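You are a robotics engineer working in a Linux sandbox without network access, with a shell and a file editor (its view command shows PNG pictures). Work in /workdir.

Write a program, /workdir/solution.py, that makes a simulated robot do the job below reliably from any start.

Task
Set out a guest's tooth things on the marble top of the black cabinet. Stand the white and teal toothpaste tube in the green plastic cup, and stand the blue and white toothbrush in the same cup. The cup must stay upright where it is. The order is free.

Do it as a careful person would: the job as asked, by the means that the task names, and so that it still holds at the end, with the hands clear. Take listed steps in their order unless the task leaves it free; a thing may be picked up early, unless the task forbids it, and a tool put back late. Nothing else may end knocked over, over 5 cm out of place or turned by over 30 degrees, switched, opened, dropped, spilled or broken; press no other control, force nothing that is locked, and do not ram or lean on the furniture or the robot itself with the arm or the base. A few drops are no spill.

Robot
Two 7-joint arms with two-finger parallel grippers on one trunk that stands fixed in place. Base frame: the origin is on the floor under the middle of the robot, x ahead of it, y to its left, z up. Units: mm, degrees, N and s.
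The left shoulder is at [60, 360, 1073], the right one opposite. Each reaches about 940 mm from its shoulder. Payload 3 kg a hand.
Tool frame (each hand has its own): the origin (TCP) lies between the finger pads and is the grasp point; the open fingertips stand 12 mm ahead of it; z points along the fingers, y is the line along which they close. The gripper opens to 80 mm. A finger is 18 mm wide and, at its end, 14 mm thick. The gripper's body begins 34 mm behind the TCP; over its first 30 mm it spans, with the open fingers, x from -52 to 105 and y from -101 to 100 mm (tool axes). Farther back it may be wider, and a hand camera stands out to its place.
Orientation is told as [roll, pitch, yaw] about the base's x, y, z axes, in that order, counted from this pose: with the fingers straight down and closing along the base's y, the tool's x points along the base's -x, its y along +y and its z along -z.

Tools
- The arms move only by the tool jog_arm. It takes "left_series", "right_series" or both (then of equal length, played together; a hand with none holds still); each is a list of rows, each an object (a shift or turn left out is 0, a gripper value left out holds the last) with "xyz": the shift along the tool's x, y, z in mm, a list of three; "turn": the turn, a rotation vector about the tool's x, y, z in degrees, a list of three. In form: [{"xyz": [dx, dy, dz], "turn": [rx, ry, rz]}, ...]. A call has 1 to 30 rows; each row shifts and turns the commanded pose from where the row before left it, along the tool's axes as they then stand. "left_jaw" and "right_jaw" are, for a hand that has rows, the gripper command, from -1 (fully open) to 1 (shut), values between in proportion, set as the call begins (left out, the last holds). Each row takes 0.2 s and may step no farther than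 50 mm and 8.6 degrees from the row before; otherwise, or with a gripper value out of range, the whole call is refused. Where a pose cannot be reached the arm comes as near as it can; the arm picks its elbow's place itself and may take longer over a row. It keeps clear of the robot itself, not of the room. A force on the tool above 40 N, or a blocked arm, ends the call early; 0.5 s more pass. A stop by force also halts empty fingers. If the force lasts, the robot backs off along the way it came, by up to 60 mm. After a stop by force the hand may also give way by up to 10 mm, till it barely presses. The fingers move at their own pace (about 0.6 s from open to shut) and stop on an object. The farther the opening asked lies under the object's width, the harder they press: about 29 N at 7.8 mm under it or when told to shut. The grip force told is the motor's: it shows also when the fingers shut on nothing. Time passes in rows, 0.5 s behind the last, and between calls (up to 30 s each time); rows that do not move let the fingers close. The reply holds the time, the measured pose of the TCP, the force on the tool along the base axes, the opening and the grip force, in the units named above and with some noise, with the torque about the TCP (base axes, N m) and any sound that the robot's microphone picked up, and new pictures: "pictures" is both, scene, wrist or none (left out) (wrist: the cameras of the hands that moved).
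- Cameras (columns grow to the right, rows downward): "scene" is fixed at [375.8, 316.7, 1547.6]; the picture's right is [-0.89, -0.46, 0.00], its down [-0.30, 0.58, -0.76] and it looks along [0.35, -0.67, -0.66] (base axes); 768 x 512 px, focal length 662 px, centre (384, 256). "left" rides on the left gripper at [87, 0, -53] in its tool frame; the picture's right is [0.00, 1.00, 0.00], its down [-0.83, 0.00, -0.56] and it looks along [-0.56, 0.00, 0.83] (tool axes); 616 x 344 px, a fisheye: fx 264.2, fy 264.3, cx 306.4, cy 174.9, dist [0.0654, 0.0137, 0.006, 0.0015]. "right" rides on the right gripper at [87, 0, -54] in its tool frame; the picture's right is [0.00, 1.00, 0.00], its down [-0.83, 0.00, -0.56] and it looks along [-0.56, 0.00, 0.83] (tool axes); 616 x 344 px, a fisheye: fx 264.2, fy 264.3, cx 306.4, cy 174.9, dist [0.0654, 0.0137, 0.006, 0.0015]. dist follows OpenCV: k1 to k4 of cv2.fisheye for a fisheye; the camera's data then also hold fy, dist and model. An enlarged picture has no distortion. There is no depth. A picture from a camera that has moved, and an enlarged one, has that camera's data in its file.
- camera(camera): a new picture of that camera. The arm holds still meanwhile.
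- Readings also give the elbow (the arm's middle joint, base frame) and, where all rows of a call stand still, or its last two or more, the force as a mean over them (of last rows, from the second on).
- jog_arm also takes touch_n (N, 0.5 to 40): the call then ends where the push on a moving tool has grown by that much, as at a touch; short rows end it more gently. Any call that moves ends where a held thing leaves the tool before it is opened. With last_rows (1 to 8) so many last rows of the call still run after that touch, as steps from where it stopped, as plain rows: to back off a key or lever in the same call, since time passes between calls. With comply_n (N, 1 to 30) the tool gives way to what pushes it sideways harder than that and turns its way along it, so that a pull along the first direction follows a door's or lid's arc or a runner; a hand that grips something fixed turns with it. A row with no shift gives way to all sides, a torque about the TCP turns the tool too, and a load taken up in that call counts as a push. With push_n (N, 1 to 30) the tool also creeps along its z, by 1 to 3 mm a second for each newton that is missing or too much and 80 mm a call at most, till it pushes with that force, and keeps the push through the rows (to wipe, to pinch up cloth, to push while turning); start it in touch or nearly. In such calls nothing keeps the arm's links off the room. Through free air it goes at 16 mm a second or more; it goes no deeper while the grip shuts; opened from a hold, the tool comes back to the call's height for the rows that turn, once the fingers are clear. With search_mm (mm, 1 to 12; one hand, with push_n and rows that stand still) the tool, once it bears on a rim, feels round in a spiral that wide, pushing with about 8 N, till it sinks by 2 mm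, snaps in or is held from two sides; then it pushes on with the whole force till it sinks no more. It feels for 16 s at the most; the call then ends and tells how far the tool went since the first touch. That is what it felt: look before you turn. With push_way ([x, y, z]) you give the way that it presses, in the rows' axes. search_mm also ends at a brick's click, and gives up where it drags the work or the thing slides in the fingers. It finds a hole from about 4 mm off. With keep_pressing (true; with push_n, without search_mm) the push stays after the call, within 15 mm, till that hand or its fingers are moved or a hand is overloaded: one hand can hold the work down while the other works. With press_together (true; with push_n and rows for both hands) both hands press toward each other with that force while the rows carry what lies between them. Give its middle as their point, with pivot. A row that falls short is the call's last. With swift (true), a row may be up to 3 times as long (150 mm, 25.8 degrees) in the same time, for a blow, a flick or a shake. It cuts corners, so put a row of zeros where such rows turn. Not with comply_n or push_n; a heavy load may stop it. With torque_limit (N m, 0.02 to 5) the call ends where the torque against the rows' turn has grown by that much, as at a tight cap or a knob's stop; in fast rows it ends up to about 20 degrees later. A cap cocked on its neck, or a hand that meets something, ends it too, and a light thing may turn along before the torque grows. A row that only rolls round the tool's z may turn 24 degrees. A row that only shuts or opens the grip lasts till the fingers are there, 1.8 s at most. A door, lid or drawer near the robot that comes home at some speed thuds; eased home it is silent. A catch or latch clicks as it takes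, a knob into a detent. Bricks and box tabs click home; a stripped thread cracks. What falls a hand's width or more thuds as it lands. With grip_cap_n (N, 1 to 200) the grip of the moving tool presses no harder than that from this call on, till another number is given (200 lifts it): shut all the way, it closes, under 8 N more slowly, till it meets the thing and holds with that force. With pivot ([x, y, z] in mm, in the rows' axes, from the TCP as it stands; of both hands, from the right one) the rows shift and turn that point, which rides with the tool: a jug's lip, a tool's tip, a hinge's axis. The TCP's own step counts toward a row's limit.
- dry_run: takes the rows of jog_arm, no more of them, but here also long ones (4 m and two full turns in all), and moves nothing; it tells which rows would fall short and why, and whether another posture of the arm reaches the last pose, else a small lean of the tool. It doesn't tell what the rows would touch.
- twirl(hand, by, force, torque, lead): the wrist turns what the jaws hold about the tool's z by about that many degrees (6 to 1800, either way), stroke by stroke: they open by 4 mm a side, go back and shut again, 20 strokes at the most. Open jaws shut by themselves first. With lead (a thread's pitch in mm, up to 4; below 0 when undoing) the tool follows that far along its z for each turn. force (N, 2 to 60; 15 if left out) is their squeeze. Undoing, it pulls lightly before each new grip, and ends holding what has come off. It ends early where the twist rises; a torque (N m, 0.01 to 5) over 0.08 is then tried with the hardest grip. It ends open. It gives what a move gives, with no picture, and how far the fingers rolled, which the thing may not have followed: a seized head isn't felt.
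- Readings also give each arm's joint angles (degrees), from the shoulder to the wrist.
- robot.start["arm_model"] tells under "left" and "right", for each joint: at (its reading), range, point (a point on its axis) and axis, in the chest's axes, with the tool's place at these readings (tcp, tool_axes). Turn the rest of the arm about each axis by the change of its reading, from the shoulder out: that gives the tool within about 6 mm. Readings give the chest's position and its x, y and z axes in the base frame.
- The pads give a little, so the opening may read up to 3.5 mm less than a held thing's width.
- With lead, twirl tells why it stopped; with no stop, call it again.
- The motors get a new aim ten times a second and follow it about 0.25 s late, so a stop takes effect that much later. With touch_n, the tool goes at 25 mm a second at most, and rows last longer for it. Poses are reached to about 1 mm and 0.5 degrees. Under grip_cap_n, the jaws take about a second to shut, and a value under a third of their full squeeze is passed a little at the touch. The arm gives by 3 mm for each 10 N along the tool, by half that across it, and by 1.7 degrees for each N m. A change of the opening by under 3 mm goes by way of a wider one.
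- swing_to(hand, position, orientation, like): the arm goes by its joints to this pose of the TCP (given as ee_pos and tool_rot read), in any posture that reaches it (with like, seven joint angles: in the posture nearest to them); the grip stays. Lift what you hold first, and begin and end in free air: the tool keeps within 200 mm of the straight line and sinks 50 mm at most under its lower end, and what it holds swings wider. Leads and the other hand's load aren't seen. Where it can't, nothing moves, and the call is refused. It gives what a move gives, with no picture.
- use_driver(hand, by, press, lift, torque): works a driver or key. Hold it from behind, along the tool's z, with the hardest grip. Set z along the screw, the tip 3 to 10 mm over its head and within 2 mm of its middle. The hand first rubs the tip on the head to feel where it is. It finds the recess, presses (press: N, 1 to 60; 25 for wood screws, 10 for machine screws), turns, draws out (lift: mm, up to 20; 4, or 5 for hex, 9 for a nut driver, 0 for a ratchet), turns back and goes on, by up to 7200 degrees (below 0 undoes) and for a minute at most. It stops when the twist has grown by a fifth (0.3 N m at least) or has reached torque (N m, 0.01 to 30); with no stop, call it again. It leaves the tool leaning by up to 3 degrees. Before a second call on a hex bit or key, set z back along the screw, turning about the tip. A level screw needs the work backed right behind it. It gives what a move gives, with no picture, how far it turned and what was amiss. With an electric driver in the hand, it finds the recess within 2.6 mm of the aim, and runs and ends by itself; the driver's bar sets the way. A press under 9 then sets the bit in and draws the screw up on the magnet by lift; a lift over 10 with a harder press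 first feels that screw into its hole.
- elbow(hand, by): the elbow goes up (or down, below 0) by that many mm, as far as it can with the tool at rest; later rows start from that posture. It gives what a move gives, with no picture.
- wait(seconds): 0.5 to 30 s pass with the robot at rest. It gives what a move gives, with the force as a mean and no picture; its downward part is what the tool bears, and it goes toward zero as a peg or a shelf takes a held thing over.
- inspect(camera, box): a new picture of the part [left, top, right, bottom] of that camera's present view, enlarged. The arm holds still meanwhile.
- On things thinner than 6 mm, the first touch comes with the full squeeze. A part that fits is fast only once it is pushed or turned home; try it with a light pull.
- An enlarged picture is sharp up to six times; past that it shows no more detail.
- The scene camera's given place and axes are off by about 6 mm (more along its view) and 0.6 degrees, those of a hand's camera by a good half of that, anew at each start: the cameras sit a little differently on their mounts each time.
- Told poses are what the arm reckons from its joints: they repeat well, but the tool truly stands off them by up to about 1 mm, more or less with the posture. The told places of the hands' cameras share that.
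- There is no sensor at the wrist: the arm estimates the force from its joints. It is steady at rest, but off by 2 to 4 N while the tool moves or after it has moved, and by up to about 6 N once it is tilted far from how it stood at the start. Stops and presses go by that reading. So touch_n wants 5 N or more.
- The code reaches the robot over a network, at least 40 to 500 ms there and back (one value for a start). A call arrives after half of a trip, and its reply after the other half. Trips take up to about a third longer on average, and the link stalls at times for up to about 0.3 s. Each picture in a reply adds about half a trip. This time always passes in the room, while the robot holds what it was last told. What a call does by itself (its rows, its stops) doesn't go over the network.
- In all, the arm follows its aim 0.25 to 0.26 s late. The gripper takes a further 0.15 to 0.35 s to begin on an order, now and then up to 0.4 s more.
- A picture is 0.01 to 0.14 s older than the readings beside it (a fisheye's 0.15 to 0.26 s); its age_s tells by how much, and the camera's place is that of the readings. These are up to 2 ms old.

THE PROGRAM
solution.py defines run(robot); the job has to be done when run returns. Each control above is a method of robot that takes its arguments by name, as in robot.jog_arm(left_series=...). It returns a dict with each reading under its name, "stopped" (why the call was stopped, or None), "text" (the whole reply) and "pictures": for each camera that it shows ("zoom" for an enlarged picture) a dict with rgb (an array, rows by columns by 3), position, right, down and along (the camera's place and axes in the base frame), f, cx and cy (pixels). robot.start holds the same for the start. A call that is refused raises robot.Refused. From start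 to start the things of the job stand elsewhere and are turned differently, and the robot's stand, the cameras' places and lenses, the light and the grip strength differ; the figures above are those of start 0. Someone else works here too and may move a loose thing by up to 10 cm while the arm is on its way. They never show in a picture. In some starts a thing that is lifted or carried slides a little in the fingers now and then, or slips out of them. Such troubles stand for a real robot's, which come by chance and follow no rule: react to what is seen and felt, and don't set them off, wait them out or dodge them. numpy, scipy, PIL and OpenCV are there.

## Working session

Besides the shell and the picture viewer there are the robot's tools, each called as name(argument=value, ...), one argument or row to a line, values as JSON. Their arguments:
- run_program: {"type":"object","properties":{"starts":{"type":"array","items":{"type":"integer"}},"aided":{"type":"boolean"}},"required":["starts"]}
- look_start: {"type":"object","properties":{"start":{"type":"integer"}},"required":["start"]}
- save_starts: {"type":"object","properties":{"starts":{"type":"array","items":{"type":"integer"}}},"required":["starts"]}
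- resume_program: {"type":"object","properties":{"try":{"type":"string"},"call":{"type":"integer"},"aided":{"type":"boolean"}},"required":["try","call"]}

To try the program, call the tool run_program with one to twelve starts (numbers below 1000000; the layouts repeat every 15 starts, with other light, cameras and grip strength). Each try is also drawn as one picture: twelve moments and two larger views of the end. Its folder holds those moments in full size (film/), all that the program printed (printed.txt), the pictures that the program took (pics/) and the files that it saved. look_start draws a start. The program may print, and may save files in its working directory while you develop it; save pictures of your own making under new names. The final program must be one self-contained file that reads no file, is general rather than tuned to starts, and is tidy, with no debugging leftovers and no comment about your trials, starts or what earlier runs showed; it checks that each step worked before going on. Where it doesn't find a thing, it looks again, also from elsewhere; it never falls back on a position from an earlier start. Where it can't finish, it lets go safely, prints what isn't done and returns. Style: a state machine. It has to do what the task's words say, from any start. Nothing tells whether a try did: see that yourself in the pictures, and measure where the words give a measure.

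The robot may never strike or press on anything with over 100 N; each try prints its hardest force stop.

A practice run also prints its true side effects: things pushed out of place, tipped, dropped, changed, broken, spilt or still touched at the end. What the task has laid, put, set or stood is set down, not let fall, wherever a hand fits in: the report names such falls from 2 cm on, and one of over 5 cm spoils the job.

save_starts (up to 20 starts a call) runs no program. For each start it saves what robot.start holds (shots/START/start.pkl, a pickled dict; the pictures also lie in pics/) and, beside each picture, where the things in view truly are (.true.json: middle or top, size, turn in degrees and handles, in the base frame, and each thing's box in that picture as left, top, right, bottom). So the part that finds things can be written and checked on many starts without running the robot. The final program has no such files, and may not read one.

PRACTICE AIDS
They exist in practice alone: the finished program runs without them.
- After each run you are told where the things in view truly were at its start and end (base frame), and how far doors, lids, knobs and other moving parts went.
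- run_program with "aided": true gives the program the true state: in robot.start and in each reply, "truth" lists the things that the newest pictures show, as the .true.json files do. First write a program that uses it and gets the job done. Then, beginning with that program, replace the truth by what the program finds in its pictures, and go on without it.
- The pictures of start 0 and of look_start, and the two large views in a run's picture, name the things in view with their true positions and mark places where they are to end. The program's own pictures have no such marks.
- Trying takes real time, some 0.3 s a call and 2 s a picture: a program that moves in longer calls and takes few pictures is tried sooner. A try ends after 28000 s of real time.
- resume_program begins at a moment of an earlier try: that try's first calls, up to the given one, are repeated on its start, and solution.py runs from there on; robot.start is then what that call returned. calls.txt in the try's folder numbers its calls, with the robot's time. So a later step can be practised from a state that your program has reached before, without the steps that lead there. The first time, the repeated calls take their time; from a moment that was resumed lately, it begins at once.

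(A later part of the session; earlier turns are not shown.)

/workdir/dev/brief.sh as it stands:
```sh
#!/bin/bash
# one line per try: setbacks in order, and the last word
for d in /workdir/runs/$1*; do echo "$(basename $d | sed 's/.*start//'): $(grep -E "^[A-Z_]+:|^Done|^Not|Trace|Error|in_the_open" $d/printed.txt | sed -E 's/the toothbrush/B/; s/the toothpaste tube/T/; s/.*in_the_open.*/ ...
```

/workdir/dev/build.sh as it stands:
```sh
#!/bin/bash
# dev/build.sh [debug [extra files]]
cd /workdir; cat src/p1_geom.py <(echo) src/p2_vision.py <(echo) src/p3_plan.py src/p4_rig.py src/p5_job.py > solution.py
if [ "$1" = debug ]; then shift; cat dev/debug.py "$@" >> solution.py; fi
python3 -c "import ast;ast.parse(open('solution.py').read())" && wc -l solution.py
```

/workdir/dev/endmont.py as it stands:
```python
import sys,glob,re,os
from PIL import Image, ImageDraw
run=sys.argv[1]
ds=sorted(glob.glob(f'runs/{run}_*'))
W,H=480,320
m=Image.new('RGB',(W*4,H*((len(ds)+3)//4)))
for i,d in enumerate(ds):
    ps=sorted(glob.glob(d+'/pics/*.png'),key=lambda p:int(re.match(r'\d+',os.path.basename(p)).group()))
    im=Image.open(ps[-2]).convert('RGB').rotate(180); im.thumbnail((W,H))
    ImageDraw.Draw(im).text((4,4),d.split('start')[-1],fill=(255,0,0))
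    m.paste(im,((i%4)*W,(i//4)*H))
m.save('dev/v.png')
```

```bash
cd /workdir && sed -n 790,960p solution.py; grep -n "jog_arm\|swing" runs/019_start1029/calls.txt | sed -n 1,40p; ls runs/019_start1029/pics | grep png | sed -n 25,45p
```

```text
                gap, risk = np.minimum(gap, load_gap), risk + load_risk
            cost = 12 * shortfall(slack, 25 * DEG) + 6 * shortfall(gap, 25) + risk
            astray = np.linalg.norm((tool - aim)[:, :3, 3], axis=1) > 2
            cost[astray | (stride > 0.6) | (slack < 3 * DEG) | (gap < (1 if close else 4))] = np.inf
            joints[live], motion[live], worst[live] = after, motion[live] + stride, np.maximum(worst[live], cost)
        return joints, worst + 0.3 * motion

    def hand_gap(self, centres, radii, load, target, close):
        """The least clearance of the arm, and a cost for coming low over the clutter."""
        room, rest = self.room, BEHIND_FINGERS if close else slice(None)
        gaps = [room.wall_distance(centres) - radii - 10, (room.counter_distance(centres) - radii)[:, rest] - 6,
                arms_apart(centres, radii, self.keep_off)[:, None]]
        for thing, pose in room.others(load).items():
            gap = thing.distance(pose, centres) - radii
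            gaps.append(3 * gap[:, BEHIND_FINGERS] if thing is target else gap)
        low = (room.clutter_distance(centres) - radii)[:, rest].min(axis=1)
        return np.hstack(gaps).min(axis=1), 2 * shortfall(low, 10)

    def load_gap(self, load, poses):
        """The least clearance of the carried thing, and a cost for being low over the clutter or beyond the counter."""
        room, balls = self.room, load.balls()
        centres = carried(poses, balls[:, :3])
        gaps = [room.wall_distance(centres), room.counter_distance(centres)]
        gaps += [thing.distance(pose, centres) for thing, pose in room.others(load).items()]
        low = (room.clutter_distance(centres) - balls[:, 3]).min(axis=1)
        risk = 2 * shortfall(low, 10) + 3 * shortfall(load.middle(poses)[:, 0] - room.edge, 110)
        return (np.min(gaps, axis=0) - balls[:, 3]).min(axis=1), risk


def grips(thing, room, levels):
    """Ways to take a thing at these levels (each with a cost), as tool poses, widths and costs."""
    pose = room.poses[thing]
    across, normal, along = pose[:3, :3].T
    closings = [(normal, 1, 0.0), (across, 0, 2.5)] if thing is TUBE else [(unit(np.cross(UP, along)), 0, 0.0)]
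    found = []
    for closing, dimension, closing_cost in closings:
        down = unit(closing[2] * closing - UP)
        for y, tip, (level, level_cost) in product((closing, -closing), np.arange(-50, 51, 10) * DEG, levels.items()):
            z = turn(tip * y) @ down
            x = np.cross(y, z)
            lean, angle = np.arccos(np.clip(-z[2], -1, 1)), turn_between(z, -along) @ y
            spot, width = pose[:3, 3] + level * along, 2 * thing.section(level)[dimension]
            fingertip = [FINGER_HALF_WIDTH, opening_for(width, APPROACH_PLAY) / 2, FINGER_TIP]
            too_low = room.top + np.abs([x[2], y[2], z[2]]) @ fingertip - spot[2]
            camera_on_axis = -55 * DEG < angle < -5 * DEG
            blocked = any(np.linalg.norm((spot - other)[:2]) < 22 for other in room.blocked)
            if lean > (22 if too_low > 0 else 50) * DEG or camera_on_axis or blocked:
                continue
            cost = closing_cost + level_cost + (lean / ((7 if too_low > 0 else 25) * DEG)) ** 2 + 1.5 * (angle < -0.1)
            found.append((frame(np.c_[x, y, z], spot + z * max(too_low, 0) / z[2]), width, cost))
    return [np.array(column) for column in zip(*found)]


def off_the_cup(thing, room):
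    """The level shift that frees a thing which lies or leans against the cup."""
    balls, cup = thing.balls(), room.poses[CUP]
    centres = carried(room.poses[thing], balls[:, :3])
    gaps = CUP.distance(cup, centres) - balls[:, 3]
    return unit((centres[gaps.argmin()] - cup[:3, 3]) * [1, 1, 0]) * max(16 - gaps.min(), 0)


def plan_pick(routes, thing, levels):
    """Extend a hand's route: over the thing (three legs), down to it, up with it, and in from the counter's edge."""
    pose = routes.room.poses[thing]
    options = grips(thing, routes.room, levels)
    if not options:
        return routes[:0]
    tools, widths, costs = options
    routes, _ = routes.branch(len(tools))
    routes = replace(routes, width=widths, hold=np.linalg.inv(tools) @ pose, cost=costs)
    routes = routes.travel(shifted(tools, HOVER * UP)).shift(-HOVER * UP, target=thing, close=True)
    routes = routes.shift(LIFT / 2 * UP + off_the_cup(thing, routes.room), load=thing, close=True)
    too_near_edge = max(routes.room.edge + SAFE_FROM_EDGE - thing.middle(pose)[0], 0.0)
    routes, which = routes.branch(3)
    inward = too_near_edge * which / 2
    return routes.dearer((too_near_edge - inward) / 15).shift(np.outer(inward, [1, 0, 0]) + LIFT / 2 * UP, load=thing)


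def places_in_cup(thing, room):
    """Upright poses of a thing on the cup's floor, the sides to come from, and costs.

    The tube stands off centre with its flat to the brush's side, so that it leaves a gap there.
    """
    floor = room.poses[CUP][:3, 3] + CUP_FLOOR * UP
    axes = turn(np.outer(np.arange(0, 360, 15) * DEG, UP))
    inside = [other for other in THINGS if other is not thing and room.in_cup(other)]
    if not inside:
        brush_side = heading(np.copysign(90 * DEG, room.poses.get(BRUSH, room.poses[CUP])[1, 3] - floor[1]))
        facing = axes[:, :, 1] @ brush_side
        off = -np.sign(facing)[:, None] * axes[:, :, 1] if thing is TUBE else brush_side
        poses = frame(axes, floor + OFF_CENTRE[thing] * off)
        sides = unit((thing.middle(room.poses[thing]) - poses[:, :3, 3]) * [1, 1, 0])
        return poses, sides, 12 * (1 - facing ** 2) * (thing is TUBE)
    other, balls, sides = inside[0], thing.balls(), heading(np.arange(0, 360, 10) * DEG)
    poses = frame(axes[:, None], floor + OFF_CENTRE[thing] * sides)
    gaps = other.distance(room.poses[other], carried(poses, balls[:, :3])) - balls[:, 3]
    entry = other.distance(room.poses[other], carried(poses, np.outer(np.arange(90, 200, 10), UP))) - balls[0, 3]
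    costs = shortfall(gaps.min(axis=2), 5) + 6 * shortfall(entry.min(axis=2), 14)
    widest = costs.argmin(axis=1)
    return poses[np.arange(len(axes)), widest], sides[widest], costs.min(axis=1)


def places_in_the_open(thing, room, propped=False):
    """Resting poses of a thing on free parts of the counter, best on the side from which it is to go into the cup."""
    cup = room.poses[CUP][:3, 3]
    handiest = cup + ELBOW_ROOM * unit(places_in_cup(thing, room)[1].mean(axis=0))
    spots = np.array([[room.edge + SAFE_FROM_EDGE - 30, room.wall - along, room.top]
                      for along in np.linspace(ELBOW_ROOM, COUNTER_LENGTH - ELBOW_ROOM, 9)])
    costs = np.linalg.norm(spots - handiest, axis=1) / 100
    costs += sum(30 * shortfall(other.distance(pose, spots), ELBOW_ROOM) for other, pose in room.others(thing).items())
    choices = list(product(np.argsort(costs)[:4], range(0, 360, 36), SLOPES[thing][propped]))
    poses = np.array([resting(thing, thing.length / 2, spots[spot], bearing * DEG, slope * DEG, room.top)
                      for spot, bearing, slope in choices])
    costs = np.array([costs[spot] + propped * (slope / 35) ** 4 for spot, _, slope in choices])
    for outline in room.awkward:
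        costs += 10 * shortfall(np.linalg.norm(thing.outline(poses) - outline, axis=2).mean(axis=1), 120)
    return poses, np.zeros((len(poses), 3)), costs


def places_on_one_end(thing, room):
    """The same for a thing that hangs too askew to be laid flat: it comes down on one end and swivels in the pads."""
    return places_in_the_open(thing, room, propped=True)


def plan_place(routes, thing, places):
    """Extend routes that hold a thing: beside one of the places (three legs), over it, down, and away."""
    poses, sides, costs = places(thing, routes.room)
    routes, which = routes.branch(len(poses))
    routes = replace(routes, goal=poses[which]).dearer(costs[which])
    tools = routes.goal @ np.linalg.inv(routes.hold)
    away = np.linalg.norm((routes.pose() @ routes.hold - routes.goal)[:, :2, 3], axis=1, keepdims=True)
    rise = CUP.length - CUP_FLOOR + OVER_RIM if places is places_in_cup else LIFT
    offsets = BESIDE_CUP * sides[which]
    offsets[:, 0] = np.maximum(offsets[:, 0], routes.room.edge + 0.7 * SAFE_FROM_EDGE - routes.goal[:, 0, 3])
    beside = shifted(tools, rise * UP + offsets * np.minimum(away / BESIDE_CUP, 1))
    sensible = tools[:, 2, 2] < np.sin(12 * DEG)
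    routes = routes[sensible].travel(beside[sensible], load=thing)
    routes = routes.shift((routes.goal - routes.pose() @ routes.hold)[:, :3, 3] * [1, 1, 0], load=thing)
    routes = routes.shift(-rise * UP, load=thing, close=True)
    return routes.shift(way_out(routes.pose()), load=thing, close=True)


def plan_fetch(routes, thing, levels, places):
    """The best route that picks a thing and places it, or None. Dearer grips are tried where they may gain much."""
    picks = plan_pick(routes, thing, levels).cheapest(160)
    routes, dearer = plan_place(picks[:24], thing, places), picks[24:]
    return (routes + plan_place(dearer[dearer.cost < routes.cost.min(initial=np.inf) - 4], thing, places)).best()


def way_out(tool):
    """The shift that takes open fingers off a thing."""
    return BACK_OFF * (0.25 * UP - tool[..., :3, 2])


def plan_view(routes, mount, spot, elevation, rate):
    """Extend a hand's route to where its camera looks at a spot. rate gives a cost for a pose of the camera."""
    azimuth, raised, distance = (grid.ravel() for grid in np.meshgrid(
        np.arange(-120, 121, 15) * DEG, np.array([-10, 0, 12]) * DEG, [290.0, 360.0, 450.0, 560.0]))
    slope = elevation + raised
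    place = spot - distance[:, None] * (heading(azimuth) * np.cos(slope)[:, None] - np.outer(np.sin(slope), UP))
    clear_of_fingers = 10 * DEG
    pitch = 90 * DEG - slope + clear_of_fingers - np.arccos(mount[2, 2])
    axes = turn(np.outer(azimuth, UP)) @ turn(np.outer(-pitch, [0, 1, 0])) @ FINGERS_DOWN
    tools = frame(axes, place - axes @ mount[:3, 3])
    costs = (raised / (15 * DEG)) ** 2 + ((distance - 320) / 130) ** 2
    costs += [rate(camera) if camera[2, 3] > routes.room.top + ABOVE_ALL else np.inf for camera in tools @ mount]
    usable = np.isfinite(costs)
    routes, _ = routes.branch(usable.sum())
    routes = routes.dearer(costs[usable]).travel(tools[usable])
    return routes[routes.joints[:, -1, Arm.ELBOW] > Arm.AT_EASE]

1:1 1.8 s jog_arm
2:2 2.7 s swing_to
4:4 5.5 s jog_arm
5:5 6.4 s swing_to
25:25 15.0 s jog_arm
26:26 17.9 s jog_arm
29:29 21.4 s jog_arm
30:30 23.3 s jog_arm
33:33 29.0 s jog_arm
36:36 30.8 s jog_arm
37:37 34.5 s jog_arm
40:40 36.4 s jog_arm
41:41 39.8 s jog_arm
44:44 41.4 s jog_arm
45:45 44.0 s jog_arm
46:46 45.2 s jog_arm
47:47 47.2 s jog_arm
48:48 48.8 s jog_arm
49:49 50.9 s jog_arm
50:50 52.8 s jog_arm
63:63 59.1 s jog_arm
64:64 60.6 s jog_arm
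67:67 63.8 s jog_arm
68:68 65.5 s jog_arm
71:71 71.9 s jog_arm
74:74 73.8 s jog_arm
75:75 76.8 s jog_arm
78:78 78.0 s jog_arm
79:79 81.4 s jog_arm
82:82 83.0 s jog_arm
83:83 85.0 s jog_arm
84:84 86.0 s jog_arm
85:85 88.0 s jog_arm
86:86 89.5 s jog_arm
87:87 91.7 s jog_arm
88:88 93.6 s jog_arm
101:101 99.5 s jog_arm
102:102 100.8 s jog_arm
105:105 104.0 s jog_arm
106:106 105.7 s jog_arm
031_zoom.png
035_zoom.png
036_zoom.png
039_zoom.png
040_zoom.png
044_zoom.png
045_zoom.png
049_zoom.png
050_zoom.png
060_zoom.png
061_zoom.png
062_zoom.png
063_zoom.png
064_scene.png
065_right.png
066_left.png
067_zoom.png
068_zoom.png
069_zoom.png
070_zoom.png
071_zoom.png
```

```bash
cd /workdir; cat dev/slips.py; cat dev/debug.py; python3 dev/slips.py 010 011 012 013 015 016 2>&1 | tail -40; grep -n "UPPER_LEVELS\b.*=\|ANY_LEVEL.*=" -A1 solution.py | head
```

```text
import re,glob,sys
rows=[]
for d in sorted(sum((glob.glob(f'/workdir/runs/{p}*') for p in sys.argv[1:]),[])):
    t=open(d+'/printed.txt').read().split('\n'); out=[]
    for i,l in enumerate(t):
        if l.startswith('CARRY  '):
            m=re.search(r' o ([\d.]+) g ([\d.]+)',t[i-1]); pl=[x for x in t[:i] if 'places_' in x][-1]
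            if 'open' in pl or not m: continue
            th='B' if 'toothbrush' in ' '.join(t[i-4:i]) else 'T'
            nxt=t[i+1:i+5]
            if any('empty' in x for x in nxt): r='SLIP'
            else:
                f=next((x for x in nxt if ' fit ' in x),None); r='?' if f is None else '%.0fmm/%.0fd'%(float(re.search(r'moved ([\d.]+)',f)[1]),90-float(re.search(r'slope ([-\d.]+)',f)[1]))
            out.append(f'{th}{m[1]}:{r}'); g=m[2]
    print(d.split('/')[-1].replace('_start','/'),'g%.0f'%float(g),' '.join(out))


# ======================================================================================= DEBUG (never in the final file)
import pickle as _pk, time as _time, traceback as _tb
_N = {CUP: 'plastic cup', TUBE: 'toothpaste tube', BRUSH: 'toothbrush'}
class _Spy:
    def __init__(s, robot):
        s.r = robot; s.start = robot.start; s.Refused = robot.Refused; s.log = []; s.truth = {}; s.clock = 0; s.note('start', {}, robot.start)
    def note(s, name, k, rep):
        s.log.append((name, k, {**rep, 'pictures': {n: {a: b for a, b in p.items() if a != 'rgb'} for n, p in (rep.get('pictures') or {}).items()}}))
        T = rep.get('truth') or []
        for t in (T['things'] if isinstance(T, dict) else T): s.truth[t['name']] = t
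        s.clock = rep.get('clock', s.clock)
        if name == 'jog_arm':
            h = 'left' if 'left_series' in k else 'right'
            snd = [l for l in rep['text'].split('\n') if 'sound' in l or 'heard' in l or 'thud' in l]
            if rep['stopped'] or snd or h + '_jaw' in k and k[h + '_jaw'] > -1:
                print(f"    #{len(s.log)-1} {h} {rep[h+'_ee_pos']} o {rep[h+'_opening']} g {rep[h+'_grasp_force']} F {rep[h+'_wrist_force']} {(rep['stopped'] or '')[:90]} {snd or ''}")
    def __getattr__(s, name):
        def call(**k):
            rep = getattr(s.r, name)(**k); s.note(name, k, rep); return rep
        return call
_S = None
def _show(thing, pose):
    if pose is None: return f'{thing.name} None' + (f" | true {_S.truth[_N[thing]]['centre']} yaw {_S.truth[_N[thing]]['yaw']} tilt {_S.truth[_N[thing]]['tilt']}" if _N[thing] in _S.truth else '')
    m = thing.middle(pose); z = pose[:3, 2]; a = pose[:3, 0] if abs(z[2]) > .9 or thing is TUBE else z
    out = f"{thing.name} {m.round(1)} yaw {np.degrees(np.arctan2(a[1], a[0])):.0f} slope {np.degrees(np.arcsin(np.clip(z[2],-1,1))):.1f}"
    t = _S.truth.get(_N[thing])
    return out + (f" | err {(m - t['centre']).round(1)} tyaw {t['yaw']} ttilt {t['tilt']}" if t else '')
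_fit, _identify, _depth = fit, identify, [0, []]
def fit(thing, pose, views, *a, **k):
    p, q = _fit(thing, pose, views, *a, **k)
    per = [round(float(judge(thing, p, [v], a[0], .7)(p)), 2) for v in views]
    if _depth[0]: _depth[1].append(f"{q:.2f}" + (f"/{head_shows(p, views):.2f}" if thing is BRUSH and q > .5 else '') + (f"@{np.degrees(np.arcsin(np.clip(p[2,2],-1,1))):.0f}" if thing is not CUP else ''))
    else: print(f"    #{len(_S.log)-1} fit q {q:.2f} {per} n {[Match(thing, p, v, a[0].others(thing), .7).count for v in views]} moved {np.linalg.norm(thing.middle(p) - thing.middle(pose)):.1f}", _show(thing, p))
    return p, q
def identify(thing, views, room):
    _depth[:] = 1, []
    p, q = _identify(thing, views, room); _depth[0] = 0
    print(f"    #{len(_S.log)-1} identify {len(views)}v [{' '.join(_depth[1])}]", _show(thing, p)); return p, q
def _wrap(name):
    f = getattr(Job, name)
    def g(self):
        print(f"{name.upper()}  #{len(_S.log)-1} t={_S.clock} cpu={_time.process_time():.0f}")
        r = f(self)
        if name == 'survey': print('    edge', self.room.edge, 'wall', self.room.wall, {h: m[:3, 3].round(1) for h, m in self.eyes.mounts.items()})
        if name in ('check', 'aim') and CUP in self.room.poses: print('    KF', _show(CUP, self.room.poses[CUP]), 'in cup:', [t.name for t in THINGS if self.room.in_cup(t)])
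        if name == 'plan' and r is State.APPROACH:
            R = self.route; w = self.eyes.camera(OTHER[self.hand]).place
            print('   ', self.hand, self.places.__name__, f'cost {R.cost:.1f} width {R.width:.1f} level {np.linalg.inv(R.hold)[2,3]:.0f}', 'grip', np.degrees(R.ways[GRIPPING, 3:]).round(), 'place', np.degrees(R.ways[OVER, 3:]).round(), 'watch', (w - self.room.poses[CUP][:3, 3]).round())
        if name in ('lower', 'release', 'recover', 'carry') and _S.truth: print('    true', *[(t['centre'], t['yaw'], t['tilt']) for n in _N.values() for t in [_S.truth.get(n)] if t])
        return r
    setattr(Job, name, g)
for _s in State: _wrap(_s.name.lower())
def run(robot):
    global _S
    _S = _Spy(robot)
    try: (globals().get('_main') or (lambda r: Job(r).run()))(_S)
    except Exception: _tb.print_exc(file=__import__('sys').stdout)
    finally:
        if type(robot).__name__ != 'Fake': _pk.dump(_S.log, open('log.pkl', 'wb'))
        print(' ' * 3000)
011/209 g27 T11.2:2mm/0d B7.7:1mm/0d
011/210 g25 T11.6:1mm/0d B8.0:2mm/6d
012/2 g33 T10.1:5mm/0d B7.7:2mm/0d
012/208 g34 T11.5:1mm/1d B7.9:0mm/0d
012/210 g26 T11.8:3mm/0d B8.7:2mm/0d
012/211 g20 T11.6:2mm/0d B8.3:1mm/0d
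012/212 g31 T9.9:4mm/0d B8.1:SLIP B7.8:3mm/23d
012/213 g22 T11.4:0mm/0d B8.2:1mm/1d
012/214 g23 T11.9:0mm/0d B8.3:1mm/0d
012/215 g28 T12.1:2mm/0d B7.8:2mm/1d
013/212 g31 T9.9:23mm/2d B7.5:SLIP B7.8:3mm/4d
013/216 g41 T11.6:1mm/0d B8.3:3mm/1d
013/217 g40 T11.5:1mm/0d B7.7:SLIP B7.6:5mm/3d
013/218 g26 T11.8:SLIP T11.8:SLIP T11.4:1mm/1d B8.0:SLIP B8.0:2mm/0d
013/219 g34 T11.4:1mm/0d B8.0:SLIP B8.0:SLIP B8.0:0mm/0d
013/220 g20 T11.6:SLIP T11.8:SLIP T11.5:2mm/0d B8.0:3mm/2d
013/221 g39 T11.4:SLIP T11.4:2mm/0d B8.0:12mm/34d
013/222 g44 T11.3:34mm/6d B7.4:SLIP B5.5:7mm/45d
013/223 g39 T11.3:2mm/0d B7.8:0mm/1d
013/224 g40 T11.1:1mm/0d B7.8:0mm/0d
013/225 g33 T11.5:3mm/0d B8.6:0mm/0d
013/226 g25 T11.3:2mm/0d B8.2:1mm/0d
015/222 g44 T11.2:8mm/0d B8.2:2mm/2d
015/227 g41 T9.8:1mm/1d B7.8:1mm/1d
015/228 g30 T11.5:2mm/0d B7.9:1mm/2d
015/229 g37 T11.4:1mm/0d B7.7:0mm/0d
015/230 g24 T11.9:SLIP T53.3:17mm/13d B7.7:1mm/0d
015/231 g38 T11.3:1mm/0d B8.1:2mm/0d
015/232 g28 T11.8:2mm/0d B8.0:0mm/2d
015/233 g24 T11.9:1mm/0d B8.5:3mm/1d
015/234 g33 T11.3:2mm/1d B7.8:SLIP B7.6:0mm/1d
015/235 g23 T11.6:2mm/0d B7.9:0mm/0d
015/236 g22 T11.6:1mm/1d B8.2:1mm/1d
015/237 g25 T11.3:1mm/0d B8.0:0mm/1d
016/238 g45 T11.2:1mm/0d B7.9:1mm/0d
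016/241 g21 T11.5:3mm/1d B7.9:SLIP B7.9:1mm/0d
016/243 g32 T11.3:4mm/0d B7.8:1mm/1d
016/244 g30 T11.6:1mm/1d B8.0:0mm/1d
016/249 g40 T11.2:2mm/1d B7.7:1mm/1d
016/252 g32 T11.4:2mm/0d B7.9:1mm/0d
619:UPPER_LEVELS = {TUBE: {140: 0.0, 147: 0.8, 128: 0.3}, BRUSH: {128: 0.0, 140: 0.4, 121: 0.3}}
620:ANY_LEVEL = {thing: {level: abs(level - thing.length / 2) / 40 for level in range(12, thing.length - 5, 14)}
621-             for thing in THINGS}
```

```bash
cd /workdir; dev/build.sh debug
```

```text
1593 solution.py
```

run_program(
  starts=[1014,1029,264,279],
  aided=true,
)

```text
start 1014: the program ran to its end; ended at 203 s after 139 calls; force stops 0; side effects: none; picture: runs/020_start1014/film.png
truly, at the start (base frame, mm): toothpaste tube middle [858.0, -428.0, 942.0], turned -12.0 degrees; beaker top [642.0, -97.0, 864.0], turned -123.0 degrees; toothbrush middle [721.0, 263.0, 868.0], turned -153.0 degrees; plastic cup middle [642.0, -97.0, 910.0], turned -123.0 degrees
truly, at the end (base frame, mm): toothpaste tube middle [643.0, -102.0, 946.0], turned 0.0 degrees; beaker top [642.0, -97.0, 864.0], turned -123.0 degrees; toothbrush middle [641.0, -77.0, 959.0], turned -68.0 degrees; plastic cup middle [642.0, -97.0, 910.0], turned -123.0 degrees; sponge middle [920.0, -270.0, 876.0]
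truly, parts that move: soap dispenser pump slides from 0 (shut) to 13 (open) mm: -0 at the start, -0 to -0 on the way, -0 at the end; top right drawer slides from 0 (shut) to 420 (open) mm: 0 at the start, 0 to 0 on the way, 0 at the end; bathroom spray trigger turns from 0 (shut) to 20 (open) degrees: -0 at the start, -0 to -0 on the way, -0 at the end; top left drawer slides from 0 (shut) to 420 (open) mm: -0 at the start, -0 to -0 on the way, -0 at the end; left cupboard door turns from 0 (shut) to 105 (open) degrees: 0 at the start, 0 to 0 on the way, 0 at the end

start 1029: the program ran to its end; ended at 177 s after 141 calls; force stops 0; side effects: none; picture: runs/020_start1029/film.png
truly, at the start (base frame, mm): toothpaste tube middle [858.0, -428.0, 942.0], turned -12.0 degrees; beaker top [642.0, -97.0, 864.0], turned -123.0 degrees; toothbrush middle [721.0, 263.0, 868.0], turned -153.0 degrees; plastic cup middle [642.0, -97.0, 910.0], turned -123.0 degrees
truly, at the end (base frame, mm): toothpaste tube middle [644.0, -102.0, 946.0], turned 0.0 degrees; beaker top [642.0, -97.0, 864.0], turned -123.0 degrees; toothbrush middle [645.0, -83.0, 959.0], turned -80.0 degrees; plastic cup middle [642.0, -97.0, 910.0], turned -123.0 degrees; sponge middle [920.0, -270.0, 876.0]
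truly, parts that move: soap dispenser pump slides from 0 (shut) to 13 (open) mm: -0 at the start, -0 to -0 on the way, -0 at the end; top right drawer slides from 0 (shut) to 420 (open) mm: 0 at the start, 0 to 0 on the way, 0 at the end; top left drawer slides from 0 (shut) to 420 (open) mm: -0 at the start, -0 to -0 on the way, -0 at the end; left cupboard door turns from 0 (shut) to 105 (open) degrees: 0 at the start, 0 to 0 on the way, 0 at the end

start 264: the program ran to its end; ended at 140 s after 101 calls; force stops 0; side effects: none; picture: runs/020_start264/film.png
truly, at the start (base frame, mm): toothpaste tube middle [858.0, -428.0, 942.0], turned -12.0 degrees; beaker top [642.0, -97.0, 864.0], turned -123.0 degrees; toothbrush middle [721.0, 263.0, 868.0], turned -153.0 degrees; plastic cup middle [642.0, -97.0, 910.0], turned -123.0 degrees
truly, at the end (base frame, mm): toothpaste tube middle [643.0, -103.0, 946.0], turned 0.0 degrees; beaker top [642.0, -97.0, 864.0], turned -123.0 degrees; toothbrush middle [643.0, -85.0, 959.0], turned -90.0 degrees; plastic cup middle [642.0, -97.0, 910.0], turned -123.0 degrees; sponge middle [920.0, -270.0, 876.0]
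truly, parts that move: soap dispenser pump slides from 0 (shut) to 13 (open) mm: -0 at the start, -0 to -0 on the way, -0 at the end; top right drawer slides from 0 (shut) to 420 (open) mm: 0 at the start, 0 to 0 on the way, 0 at the end; top left drawer slides from 0 (shut) to 420 (open) mm: -0 at the start, -0 to -0 on the way, -0 at the end; left cupboard door turns from 0 (shut) to 105 (open) degrees: 0 at the start, 0 to 0 on the way, 0 at the end

start 279: the program ran to its end; ended at 285 s after 200 calls; force stops 0; side effects: none; picture: runs/020_start279/film.png
truly, at the start (base frame, mm): toothpaste tube middle [858.0, -428.0, 942.0], turned -12.0 degrees; beaker top [642.0, -97.0, 864.0], turned -123.0 degrees; toothbrush middle [721.0, 263.0, 868.0], turned -153.0 degrees; plastic cup middle [642.0, -97.0, 910.0], turned -123.0 degrees
truly, at the end (base frame, mm): toothpaste tube middle [642.0, -103.0, 946.0], turned 0.0 degrees; beaker top [642.0, -97.0, 864.0], turned -123.0 degrees; toothbrush middle [668.0, -81.0, 954.0], turned -8.0 degrees; plastic cup middle [642.0, -97.0, 910.0], turned -123.0 degrees
truly, parts that move: soap dispenser pump slides from 0 (shut) to 13 (open) mm: -0 at the start, -0 to -0 on the way, -0 at the end; top right drawer slides from 0 (shut) to 420 (open) mm: 0 at the start, 0 to 0 on the way, 0 at the end; top left drawer slides from 0 (shut) to 420 (open) mm: -0 at the start, -0 to -0 on the way, -0 at the end; left cupboard door turns from 0 (shut) to 105 (open) degrees: 0 at the start, 0 to 0 on the way, 0 at the end; glass spray trigger turns from 0 (shut) to 20 (open) degrees: -0 at the start, -0 to -0 on the way, -0 at the end; bathroom spray trigger turns from 0 (shut) to 20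 (open) degrees: -0 at the start, -0 to -0 on the way, -0 at the end
```

```bash
cd /workdir && cp dev/final_019.py solution.py; for d in runs/020_*; do echo == $d; grep -E "places_|^CARRY|#[0-9]+ (left|right) .* g [1-9][0-9]|left the tool|^    true" $d/printed.txt | cut -c1-200 | head -42; done; python3 dev/slips.py 020; grep places_ runs/015_start234/printed.txt runs/016_start249/printed.txt runs/013_start219/printed.txt
```

```text
== runs/020_start1014
    right places_in_cup cost 2.3 width 10.5 level 140 grip [ -2. -10. -12.] place [ -0. -10.  -0.] watch [ -0. 332. 264.]
    #43 right [857.0, -428.6, 1000.3] o 11.4 g 36.9 F [0.4, 1.7, 0.7]  
CARRY  #43 t=52.3 cpu=8
    #44 right [772.0, -284.2, 1088.0] o 0.0 g 28.7 F [0.8, 2.6, 1.4] stopped in row 11 (right hand): the held thing left the tool; the commanded pose is now th 
CARRY: the fingers are empty
    true ([642.0, -97.0, 910.0], -123.0, 0) ([824.0, -368.0, 942.0], -9.0, 0) ([721.0, 263.0, 868.0], -153.0, 0)
    right places_in_cup cost 1.8 width 10.5 level 140 grip [ -2. -10.  -9.] place [ -0. -10.  -0.] watch [ -1. 333. 263.]
    #81 right [823.0, -367.6, 999.9] o 11.5 g 37.4 F [-0.9, 2.7, 2.2]  
CARRY  #81 t=102.3 cpu=16
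    true ([642.0, -97.0, 910.0], -123.0, 0) ([705.0, -178.0, 1060.0], -1.0, 1) ([721.0, 263.0, 868.0], -153.0, 0)
    #92 right [641.5, -103.0, 1003.9] o 11.4 g 36.6 F [-0.2, 0.5, 2.2] stopped in row 12 (right hand): the force on the tool changed by as much as was asked; the 
    true ([642.0, -97.0, 910.0], -123.0, 0) ([642.0, -103.0, 947.0], 0.0, 1) ([721.0, 263.0, 868.0], -153.0, 0)
    true ([642.0, -97.0, 910.0], -123.0, 0) ([643.0, -102.0, 946.0], 0.0, 0) ([721.0, 263.0, 868.0], -153.0, 0)
    left places_in_cup cost 6.2 width 8.0 level 140 grip [   0.   -0. -153.] place [-90.  -0. -90.] watch [-305.   -0.  318.]
    #119 left [680.9, 241.7, 872.2] o 7.9 g 36.7 F [0.4, 0.0, 0.1]  
CARRY  #119 t=164.9 cpu=24
    true ([642.0, -97.0, 910.0], -123.0, 0) ([643.0, -102.0, 946.0], 0.0, 0) ([704.0, 17.0, 1073.0], 111.0, 90)
    #129 left [641.3, -71.6, 1004.0] o 7.9 g 37.2 F [0.2, -1.9, 1.4] stopped in row 12 (left hand): the force on the tool changed by as much as was asked; the  
    true ([642.0, -97.0, 910.0], -123.0, 0) ([643.0, -102.0, 946.0], 0.0, 0) ([641.0, -75.0, 959.0], -2.0, 90)
    true ([642.0, -97.0, 910.0], -123.0, 0) ([643.0, -102.0, 946.0], 0.0, 0) ([641.0, -77.0, 959.0], -68.0, 89)
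== runs/020_start1029
    right places_in_cup cost 2.3 width 10.5 level 140 grip [ -2. -10. -12.] place [ -0. -10.  -0.] watch [  0. 332. 263.]
    #44 right [857.8, -427.7, 1000.7] o 11.4 g 27.7 F [1.5, 2.0, 0.4]  
CARRY  #44 t=42.3 cpu=9
    true ([642.0, -97.0, 910.0], -123.0, 0) ([701.0, -179.0, 1059.0], 0.0, 1) ([721.0, 263.0, 868.0], -153.0, 0)
    #55 right [642.1, -101.4, 1005.0] o 11.2 g 27.8 F [1.6, 1.9, 0.7] stopped in row 13 (right hand): the force on the tool changed by as much as was asked; the 
    true ([642.0, -97.0, 910.0], -123.0, 0) ([643.0, -102.0, 947.0], 0.0, 1) ([721.0, 263.0, 868.0], -153.0, 0)
    true ([642.0, -97.0, 910.0], -123.0, 0) ([644.0, -102.0, 946.0], 0.0, 0) ([721.0, 263.0, 868.0], -153.0, 0)
    left places_in_cup cost 5.1 width 8.0 level 140 grip [   0.   -0. -153.] place [-90.  -0. -90.] watch [-306.    1.  320.]
    #82 left [681.2, 242.3, 873.4] o 7.8 g 28.0 F [-0.8, 0.8, 1.9]  
CARRY  #82 t=97.1 cpu=17
    #83 left [716.4, 204.0, 952.9] o 0.0 g 20.8 F [-1.8, 1.6, 1.2] stopped in row 9 (left hand): the held thing left the tool; the commanded pose is now the  
CARRY: the fingers are empty
    true ([642.0, -97.0, 910.0], -123.0, 0) ([644.0, -102.0, 946.0], 0.0, 0) ([752.0, 254.0, 868.0], -146.0, 0)
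    left places_in_cup cost 6.3 width 8.0 level 140 grip [   0.   -0. -146.] place [-90.  -0. -90.] watch [-306.    0.  319.]
    #121 left [715.0, 229.2, 873.3] o 7.8 g 28.7 F [-0.7, 0.1, 1.1]  
CARRY  #121 t=145.6 cpu=24
    true ([642.0, -97.0, 910.0], -123.0, 0) ([644.0, -102.0, 946.0], 0.0, 0) ([700.0, 13.0, 1074.0], 88.0, 94)
    #131 left [643.9, -67.0, 1003.6] o 7.7 g 28.0 F [-2.4, 1.7, 5.1] stopped in row 9 (left hand): the force on the tool changed by as much as was asked; the c 
    true ([642.0, -97.0, 910.0], -123.0, 0) ([644.0, -102.0, 946.0], 0.0, 0) ([643.0, -72.0, 959.0], 92.0, 91)
    true ([642.0, -97.0, 910.0], -123.0, 0) ([644.0, -102.0, 946.0], 0.0, 0) ([645.0, -83.0, 959.0], -80.0, 83)
== runs/020_start264
    right places_in_cup cost 2.2 width 10.5 level 140 grip [ -2. -10. -12.] place [ -0. -10.  -0.] watch [  1. 333. 263.]
    #43 right [857.3, -428.6, 999.8] o 12.0 g 22.3 F [1.0, 0.0, 0.6]  
CARRY  #43 t=46.7 cpu=9
    true ([642.0, -97.0, 910.0], -123.0, 0) ([702.0, -180.0, 1059.0], 0.0, 1) ([721.0, 263.0, 868.0], -153.0, 0)
    #54 right [642.3, -103.5, 1003.8] o 12.0 g 21.7 F [0.2, 1.0, -0.1] stopped in row 11 (right hand): the force on the tool changed by as much as was asked; the 
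    true ([642.0, -97.0, 910.0], -123.0, 0) ([643.0, -103.0, 946.0], 0.0, 0) ([721.0, 263.0, 868.0], -153.0, 0)
    true ([642.0, -97.0, 910.0], -123.0, 0) ([643.0, -103.0, 946.0], 0.0, 0) ([721.0, 263.0, 868.0], -153.0, 0)
    left places_in_cup cost 5.8 width 8.0 level 140 grip [   0.   -0. -153.] place [-90.  -0. -90.] watch [-306.    1.  321.]
    #81 left [681.1, 241.6, 872.7] o 8.0 g 22.3 F [-2.5, -0.2, -0.2]  
CARRY  #81 t=105.7 cpu=17
    true ([642.0, -97.0, 910.0], -123.0, 0) ([643.0, -103.0, 946.0], 0.0, 0) ([702.0, 14.0, 1072.0], -96.0, 90)
    #91 left [643.8, -70.4, 1004.0] o 8.0 g 22.2 F [-0.6, -1.3, -2.1] stopped in row 11 (left hand): the force on the tool changed by as much as was asked; the  
    true ([642.0, -97.0, 910.0], -123.0, 0) ([643.0, -103.0, 946.0], 0.0, 0) ([643.0, -75.0, 959.0], 9.0, 90)
    true ([642.0, -97.0, 910.0], -123.0, 0) ([643.0, -103.0, 946.0], 0.0, 0) ([643.0, -85.0, 959.0], -90.0, 84)
== runs/020_start279
    right places_in_cup cost 2.1 width 10.5 level 140 grip [ -2. -10. -11.] place [ -0. -10.  -0.] watch [ -1. 306. 320.]
    #43 right [857.5, -427.0, 999.9] o 11.2 g 37.8 F [-0.4, 0.3, -0.4]  
CARRY  #43 t=41.4 cpu=9
    true ([642.0, -97.0, 910.0], -123.0, 0) ([698.0, -180.0, 1060.0], 0.0, 1) ([721.0, 263.0, 868.0], -153.0, 0)
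    #54 right [641.0, -101.2, 1012.8] o 9.2 g 37.7 F [-0.3, -0.5, -0.8] stopped in row 14 (right hand): the force on the tool changed by as much as was asked; the 
    true ([642.0, -97.0, 910.0], -123.0, 0) ([642.0, -102.0, 947.0], 0.0, 0) ([721.0, 263.0, 868.0], -153.0, 0)
    true ([642.0, -97.0, 910.0], -123.0, 0) ([642.0, -102.0, 946.0], 0.0, 0) ([721.0, 263.0, 868.0], -153.0, 0)
    left places_in_cup cost 5.4 width 8.0 level 140 grip [   0.   -0. -152.] place [-90.  -0. -90.] watch [-305.    1.  320.]
    true ([642.0, -97.0, 910.0], -123.0, 0) ([642.0, -102.0, 946.0], 0.0, 0) ([684.0, 187.0, 868.0], -148.0, 0)
    left places_in_cup cost 5.5 width 8.0 level 140 grip [   0.   -0. -148.] place [-90.  -0. -90.] watch [-305.    1.  319.]
    #94 left [644.7, 164.2, 872.5] o 7.5 g 38.4 F [1.5, 1.0, 0.5]  
CARRY  #94 t=127.9 cpu=22
    #95 left [702.9, 41.9, 1086.3] o 0.0 g 28.9 F [-1.9, 1.5, -1.6] stopped in row 25 (left hand): the held thing left the tool; the commanded pose is now the 
CARRY: the fingers are empty
    true ([642.0, -97.0, 910.0], -123.0, 0) ([642.0, -102.0, 946.0], 0.0, 0) ([613.0, 5.0, 866.0], -149.0, 84)
    left places_in_the_open cost 7.8 width 14.5 level 41 grip [   5.   -9. -151.] place [   6.   -8. -144.] watch [-381.   -0.  367.]
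    #150 left [655.4, 35.2, 873.5] o 9.5 g 38.3 F [0.1, -0.8, -0.4]  
CARRY  #150 t=200.6 cpu=34
    true ([642.0, -97.0, 910.0], -123.0, 0) ([642.0, -102.0, 946.0], 0.0, 0) ([759.0, 8.0, 912.0], -151.0, 85)
    #154 left [769.4, 223.4, 873.8] o 9.5 g 37.8 F [0.8, 0.1, 2.1] stopped in row 12 (left hand): the force on the tool changed by as much as was asked; the  
    true ([642.0, -97.0, 910.0], -123.0, 0) ([642.0, -102.0, 946.0], 0.0, 0) ([729.0, 191.0, 867.0], -145.0, 84)
    left places_in_cup cost 6.5 width 8.0 level 140 grip [   0.   -0. -146.] place [-90.  -0. -90.] watch [-306.   -1.  320.]
    #180 left [688.6, 168.1, 872.5] o 4.8 g 38.4 F [-1.2, 1.6, 0.0]  
CARRY  #180 t=253.2 cpu=42
    true ([642.0, -97.0, 910.0], -123.0, 0) ([642.0, -102.0, 946.0], 0.0, 0) ([703.0, 14.0, 1072.0], 5.0, 92)
    #190 left [641.9, -71.8, 1005.1] o 4.8 g 37.9 F [-1.8, 1.3, 0.9] stopped in row 11 (left hand): the force on the tool changed by as much as was asked; the  
    true ([642.0, -97.0, 910.0], -123.0, 0) ([642.0, -103.0, 946.0], 0.0, 0) ([646.0, -77.0, 959.0], 6.0, 92)
    true ([642.0, -97.0, 910.0], -123.0, 0) ([642.0, -103.0, 946.0], 0.0, 0) ([668.0, -81.0, 954.0], -8.0, 106)
020/1014 g37 T11.4:SLIP T11.5:2mm/1d B7.9:0mm/0d
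020/1029 g29 T11.4:4mm/1d B7.8:SLIP B7.8:5mm/3d
020/264 g22 T12.0:1mm/1d B8.0:1mm/1d
020/279 g38 T11.2:2mm/0d B7.5:SLIP B4.8:2mm/0d
runs/015_start234/printed.txt:    right places_in_cup cost 2.3 width 10.5 level 140 grip [ -2. -10. -12.] place [ -0. -10.  -0.] watch [ -1. 334. 263.]
runs/015_start234/printed.txt:    left places_in_cup cost 6.9 width 8.0 level 140 grip [   0.   -0. -153.] place [-90.  -0. -90.] watch [-305.   -1.  319.]
runs/015_start234/printed.txt:    left places_in_cup cost 9.0 width 8.0 level 140 grip [   0.   -0. -131.] place [-90.  -0. -90.] watch [-305.   -0.  320.]
runs/016_start249/printed.txt:    right places_in_cup cost 1.9 width 10.5 level 140 grip [ -2. -10. -11.] place [ -0. -10.  -0.] watch [ -0. 333. 266.]
runs/016_start249/printed.txt:    left places_in_cup cost 4.6 width 8.0 level 140 grip [   0.   -0. -152.] place [-90.  -0. -90.] watch [-304.    0.  321.]
runs/016_start249/printed.txt:    left places_in_cup cost 4.7 width 8.0 level 140 grip [   0.   -0. -148.] place [-90.  -0. -90.] watch [-305.    0.  320.]
runs/013_start219/printed.txt:    right places_in_cup cost 2.4 width 10.5 level 140 grip [ -2. -10. -11.] place [ -0. -10.  -0.] watch [ -0. 333. 264.]
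runs/013_start219/printed.txt:    left places_in_cup cost 10.7 width 8.0 level 140 grip [   0.   -0. -153.] place [-90.  -0. -90.] watch [-304.    1.  322.]
runs/013_start219/printed.txt:    left places_in_cup cost 6.3 width 8.0 level 140 grip [   0.   -0. -149.] place [-90.  -0. -90.] watch [-307.    1.  318.]
runs/013_start219/printed.txt:    left places_in_cup cost 6.1 width 8.0 level 140 grip [   0.   -0. -146.] place [-90.  -0. -90.] watch [-306.   -0.  320.]
```

```bash
cd /workdir && cmp solution.py runs/019_start1039/solution.py && echo "clean final in place"; grep -c DEBUG solution.py
```

```text
clean final in place
0
```

run_program(
  starts=[1034,1035,1036,1038,1040,1041],
)

```text
start 1034: the program ran to its end; ended at 281 s after 163 calls; force stops 0; side effects: none; picture: runs/021_start1034/film.png
truly, at the start (base frame, mm): toothpaste tube middle [672.0, -113.0, 942.0], turned -36.0 degrees; beaker top [688.0, 56.0, 864.0], turned -146.0 degrees; toothbrush middle [712.0, 409.0, 868.0], turned -76.0 degrees; plastic cup middle [688.0, 56.0, 910.0], turned -146.0 degrees; sponge middle [920.0, -220.0, 876.0]
truly, at the end (base frame, mm): toothpaste tube middle [689.0, 51.0, 946.0], turned 0.0 degrees; toothbrush middle [693.0, 87.0, 958.0], turned 61.0 degrees; plastic cup middle [688.0, 56.0, 910.0], turned -146.0 degrees
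truly, parts that move: top left drawer slides from 0 (shut) to 420 (open) mm: -0 at the start, -0 to -0 on the way, -0 at the end; middle left drawer slides from 0 (shut) to 420 (open) mm: 0 at the start, 0 to 0 on the way, 0 at the end
CARRY: the fingers are empty
GRIP: the toothbrush is not between the fingers
Done: the tube and the brush stand in the cup.

start 1035: the program ran to its end; ended at 187 s after 118 calls; force stops 0; side effects: none; picture: runs/021_start1035/film.png
truly, at the start (base frame, mm): toothpaste tube middle [788.0, -465.0, 942.0], turned 84.0 degrees; beaker top [706.0, -224.0, 864.0], turned -86.0 degrees; toothbrush middle [716.0, -82.0, 868.0], turned -140.0 degrees; plastic cup middle [706.0, -224.0, 910.0], turned -86.0 degrees
truly, at the end (base frame, mm): toothpaste tube middle [706.0, -230.0, 946.0], turned -180.0 degrees; beaker top [706.0, -224.0, 864.0], turned -86.0 degrees; toothbrush middle [706.0, -208.0, 959.0], turned -87.0 degrees; plastic cup middle [706.0, -224.0, 910.0], turned -86.0 degrees; sponge middle [870.0, -270.0, 876.0]
truly, parts that move: soap dispenser pump slides from 0 (shut) to 13 (open) mm: -0 at the start, -0 to -0 on the way, -0 at the end; top right drawer slides from 0 (shut) to 420 (open) mm: 0 at the start, 0 to 0 on the way, 0 at the end; right cupboard door turns from 0 (shut) to 105 (open) degrees: 0 at the start, 0 to 0 on the way, 0 at the end; bathroom spray trigger turns from 0 (shut) to 20 (open) degrees: -0 at the start, -0 to -0 on the way, -0 at the end; glass spray trigger turns from 0 (shut) to 20 (open) degrees: -0 at the start, -0 to -0 on the way, -0 at the end
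GRIP: the toothbrush is not between the fingers
Done: the tube and the brush stand in the cup.

start 1036: the program ran to its end; ended at 307 s after 230 calls; force stops 0; side effects: none; picture: runs/021_start1036/film.png
truly, at the start (base frame, mm): toothpaste tube middle [685.0, -358.0, 942.0], turned -134.0 degrees; toothbrush middle [687.0, 388.0, 868.0], turned 99.0 degrees; plastic cup middle [586.0, -26.0, 910.0], turned 152.0 degrees
truly, at the end (base frame, mm): toothpaste tube middle [589.0, -30.0, 946.0], turned 180.0 degrees; beaker top [586.0, -26.0, 864.0], turned 152.0 degrees; toothbrush middle [584.0, -6.0, 959.0], turned -76.0 degrees; plastic cup middle [586.0, -26.0, 910.0], turned 152.0 degrees; sponge middle [870.0, -170.0, 876.0]
truly, parts that move: soap dispenser pump slides from 0 (shut) to 13 (open) mm: -0 at the start, -0 to -0 on the way, -0 at the end; top right drawer slides from 0 (shut) to 420 (open) mm: 0 at the start, 0 to 0 on the way, 0 at the end; top left drawer slides from 0 (shut) to 420 (open) mm: -0 at the start, -0 to -0 on the way, -0 at the end; middle left drawer slides from 0 (shut) to 420 (open) mm: 0 at the start, 0 to 0 on the way, 0 at the end
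CARRY: the fingers are empty
CARRY: the fingers are empty
CARRY: the fingers are empty
Done: the tube and the brush stand in the cup.

start 1038: the program ran to its end; ended at 209 s after 140 calls; force stops 0; side effects: none; picture: runs/021_start1038/film.png
truly, at the start (base frame, mm): toothpaste tube middle [634.0, -92.0, 942.0], turned -14.0 degrees; beaker top [575.0, 130.0, 864.0], turned -150.0 degrees; toothbrush middle [711.0, 567.0, 868.0], turned -107.0 degrees; plastic cup middle [575.0, 130.0, 910.0], turned -150.0 degrees
truly, at the end (base frame, mm): toothpaste tube middle [576.0, 125.0, 946.0], turned 0.0 degrees; beaker top [575.0, 130.0, 864.0], turned -150.0 degrees; toothbrush middle [578.0, 145.0, 959.0], turned -96.0 degrees; plastic cup middle [575.0, 130.0, 910.0], turned -150.0 degrees
truly, parts that move: top left drawer slides from 0 (shut) to 420 (open) mm: -0 at the start, -0 to -0 on the way, -0 at the end; middle left drawer slides from 0 (shut) to 420 (open) mm: 0 at the start, 0 to 0 on the way, 0 at the end
AIM: the toothpaste tube cannot be lined up with the cup
SET_ASIDE: the fingers are empty
Done: the tube and the brush stand in the cup.

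start 1040: the program ran to its end; ended at 143 s after 101 calls; force stops 0; side effects: none; picture: runs/021_start1040/film.png
truly, at the start (base frame, mm): toothpaste tube middle [654.0, -454.0, 942.0], turned -114.0 degrees; beaker top [807.0, -55.0, 864.0], turned 14.0 degrees; toothbrush middle [684.0, 116.0, 868.0], turned 135.0 degrees; plastic cup middle [807.0, -55.0, 910.0], turned 14.0 degrees
truly, at the end (base frame, mm): toothpaste tube middle [807.0, -60.0, 946.0], turned 180.0 degrees; beaker top [807.0, -55.0, 864.0], turned 14.0 degrees; toothbrush middle [807.0, -36.0, 959.0], turned -93.0 degrees; plastic cup middle [807.0, -55.0, 910.0], turned 14.0 degrees; sponge middle [870.0, -220.0, 876.0]; bud vase middle [1030.0, -200.0, 935.0], turned -90.0 degrees; bathroom spray trigger middle [1137.0, -56.0, 1085.0], turned to -0.0 degrees (shut 0.0, open 20.0); soap dispenser pump middle [1050.0, -420.0, 1018.0], slid to -0.0 (shut 0.0, open 13.0); bathroom spray middle [1150.0, -90.0, 995.0], turned -70.0 degrees; lid middle [1160.0, -310.0, 1061.0], turned -90.0 degrees; squeegee middle [920.0, 200.0, 872.0], turned -90.0 degrees
truly, parts that move: bathroom spray trigger turns from 0 (shut) to 20 (open) degrees: -0 at the start, -0 to -0 on the way, -0 at the end; glass spray trigger turns from 0 (shut) to 20 (open) degrees: -0 at the start, -0 to -0 on the way, -0 at the end; soap dispenser pump slides from 0 (shut) to 13 (open) mm: -0 at the start, -0 to -0 on the way, -0 at the end; top right drawer slides from 0 (shut) to 420 (open) mm: 0 at the start, 0 to 0 on the way, 0 at the end; left cupboard door turns from 0 (shut) to 105 (open) degrees: 0 at the start, 0 to 0 on the way, 0 at the end; top left drawer slides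 from 0 (shut) to 420 (open) mm: -0 at the start, -0 to -0 on the way, -0 at the end
Done: the tube and the brush stand in the cup.

start 1041: the program ran to its end; ended at 246 s after 181 calls; force stops 0; side effects: none; picture: runs/021_start1041/film.png
truly, at the start (base frame, mm): toothpaste tube middle [546.0, -221.0, 942.0], turned -70.0 degrees; beaker top [596.0, -77.0, 864.0], turned -86.0 degrees; toothbrush middle [677.0, 137.0, 868.0], turned 45.0 degrees; plastic cup middle [596.0, -77.0, 910.0], turned -86.0 degrees; sponge middle [820.0, -270.0, 876.0]; squeegee middle [870.0, 150.0, 872.0], turned -90.0 degrees
truly, at the end (base frame, mm): toothpaste tube middle [596.0, -84.0, 946.0], turned 0.0 degrees; beaker top [596.0, -77.0, 864.0], turned -86.0 degrees; toothbrush middle [596.0, -65.0, 959.0], turned -95.0 degrees; plastic cup middle [596.0, -77.0, 910.0], turned -86.0 degrees; sponge middle [820.0, -270.0, 876.0]
truly, parts that move: top left drawer slides from 0 (shut) to 420 (open) mm: -0 at the start, -0 to -0 on the way, -0 at the end; glass spray trigger turns from 0 (shut) to 20 (open) degrees: -0 at the start, -0 to -0 on the way, -0 at the end
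CARRY: the fingers are empty
CARRY: the fingers are empty
Done: the tube and the brush stand in the cup.
```

```bash
cd /workdir && python3 dev/endmont.py 021; for r in 018 019 021; do dev/brief.sh $r; done | grep -v ": Done|$"; cat runs/018_*/printed.txt runs/019_*/printed.txt runs/021_*/printed.txt | sort | uniq -c
```

```text
1014: CARRY: empty|CARRY: empty|GRIP: B gone|Done|
1016: GRIP: B gone|Done|
1018: APPROACH: B moved|Done|
1020: CARRY: empty|CARRY: empty|Done|
1022: GRIP: B gone|Done|
1024: APPROACH: B moved|Done|
1025: CARRY: empty|CARRY: empty|Done|
1026: CARRY: empty|CARRY: empty|CARRY: empty|Done|
1029: CARRY: empty|CARRY: empty|CARRY: empty|CARRY: empty|CARRY: empty|Done|
1030: PLAN: no free way to B|CARRY: empty|APPROACH: B moved|Done|
1031: GRIP: B gone|Done|
1034: CARRY: empty|GRIP: B gone|Done|
1035: GRIP: B gone|Done|
1036: CARRY: empty|CARRY: empty|CARRY: empty|Done|
1038: AIM: T cannot be lined up with the cup|SET_ASIDE: empty|Done|
1041: CARRY: empty|CARRY: empty|Done|
      1 AIM: the toothpaste tube cannot be lined up with the cup
      3 APPROACH: the toothbrush is no longer where it was
     21 CARRY: the fingers are empty
     30 Done: the tube and the brush stand in the cup.
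      6 GRIP: the toothbrush is not between the fingers
      1 PLAN: no free way to the toothbrush
      1 SET_ASIDE: the fingers are empty
```

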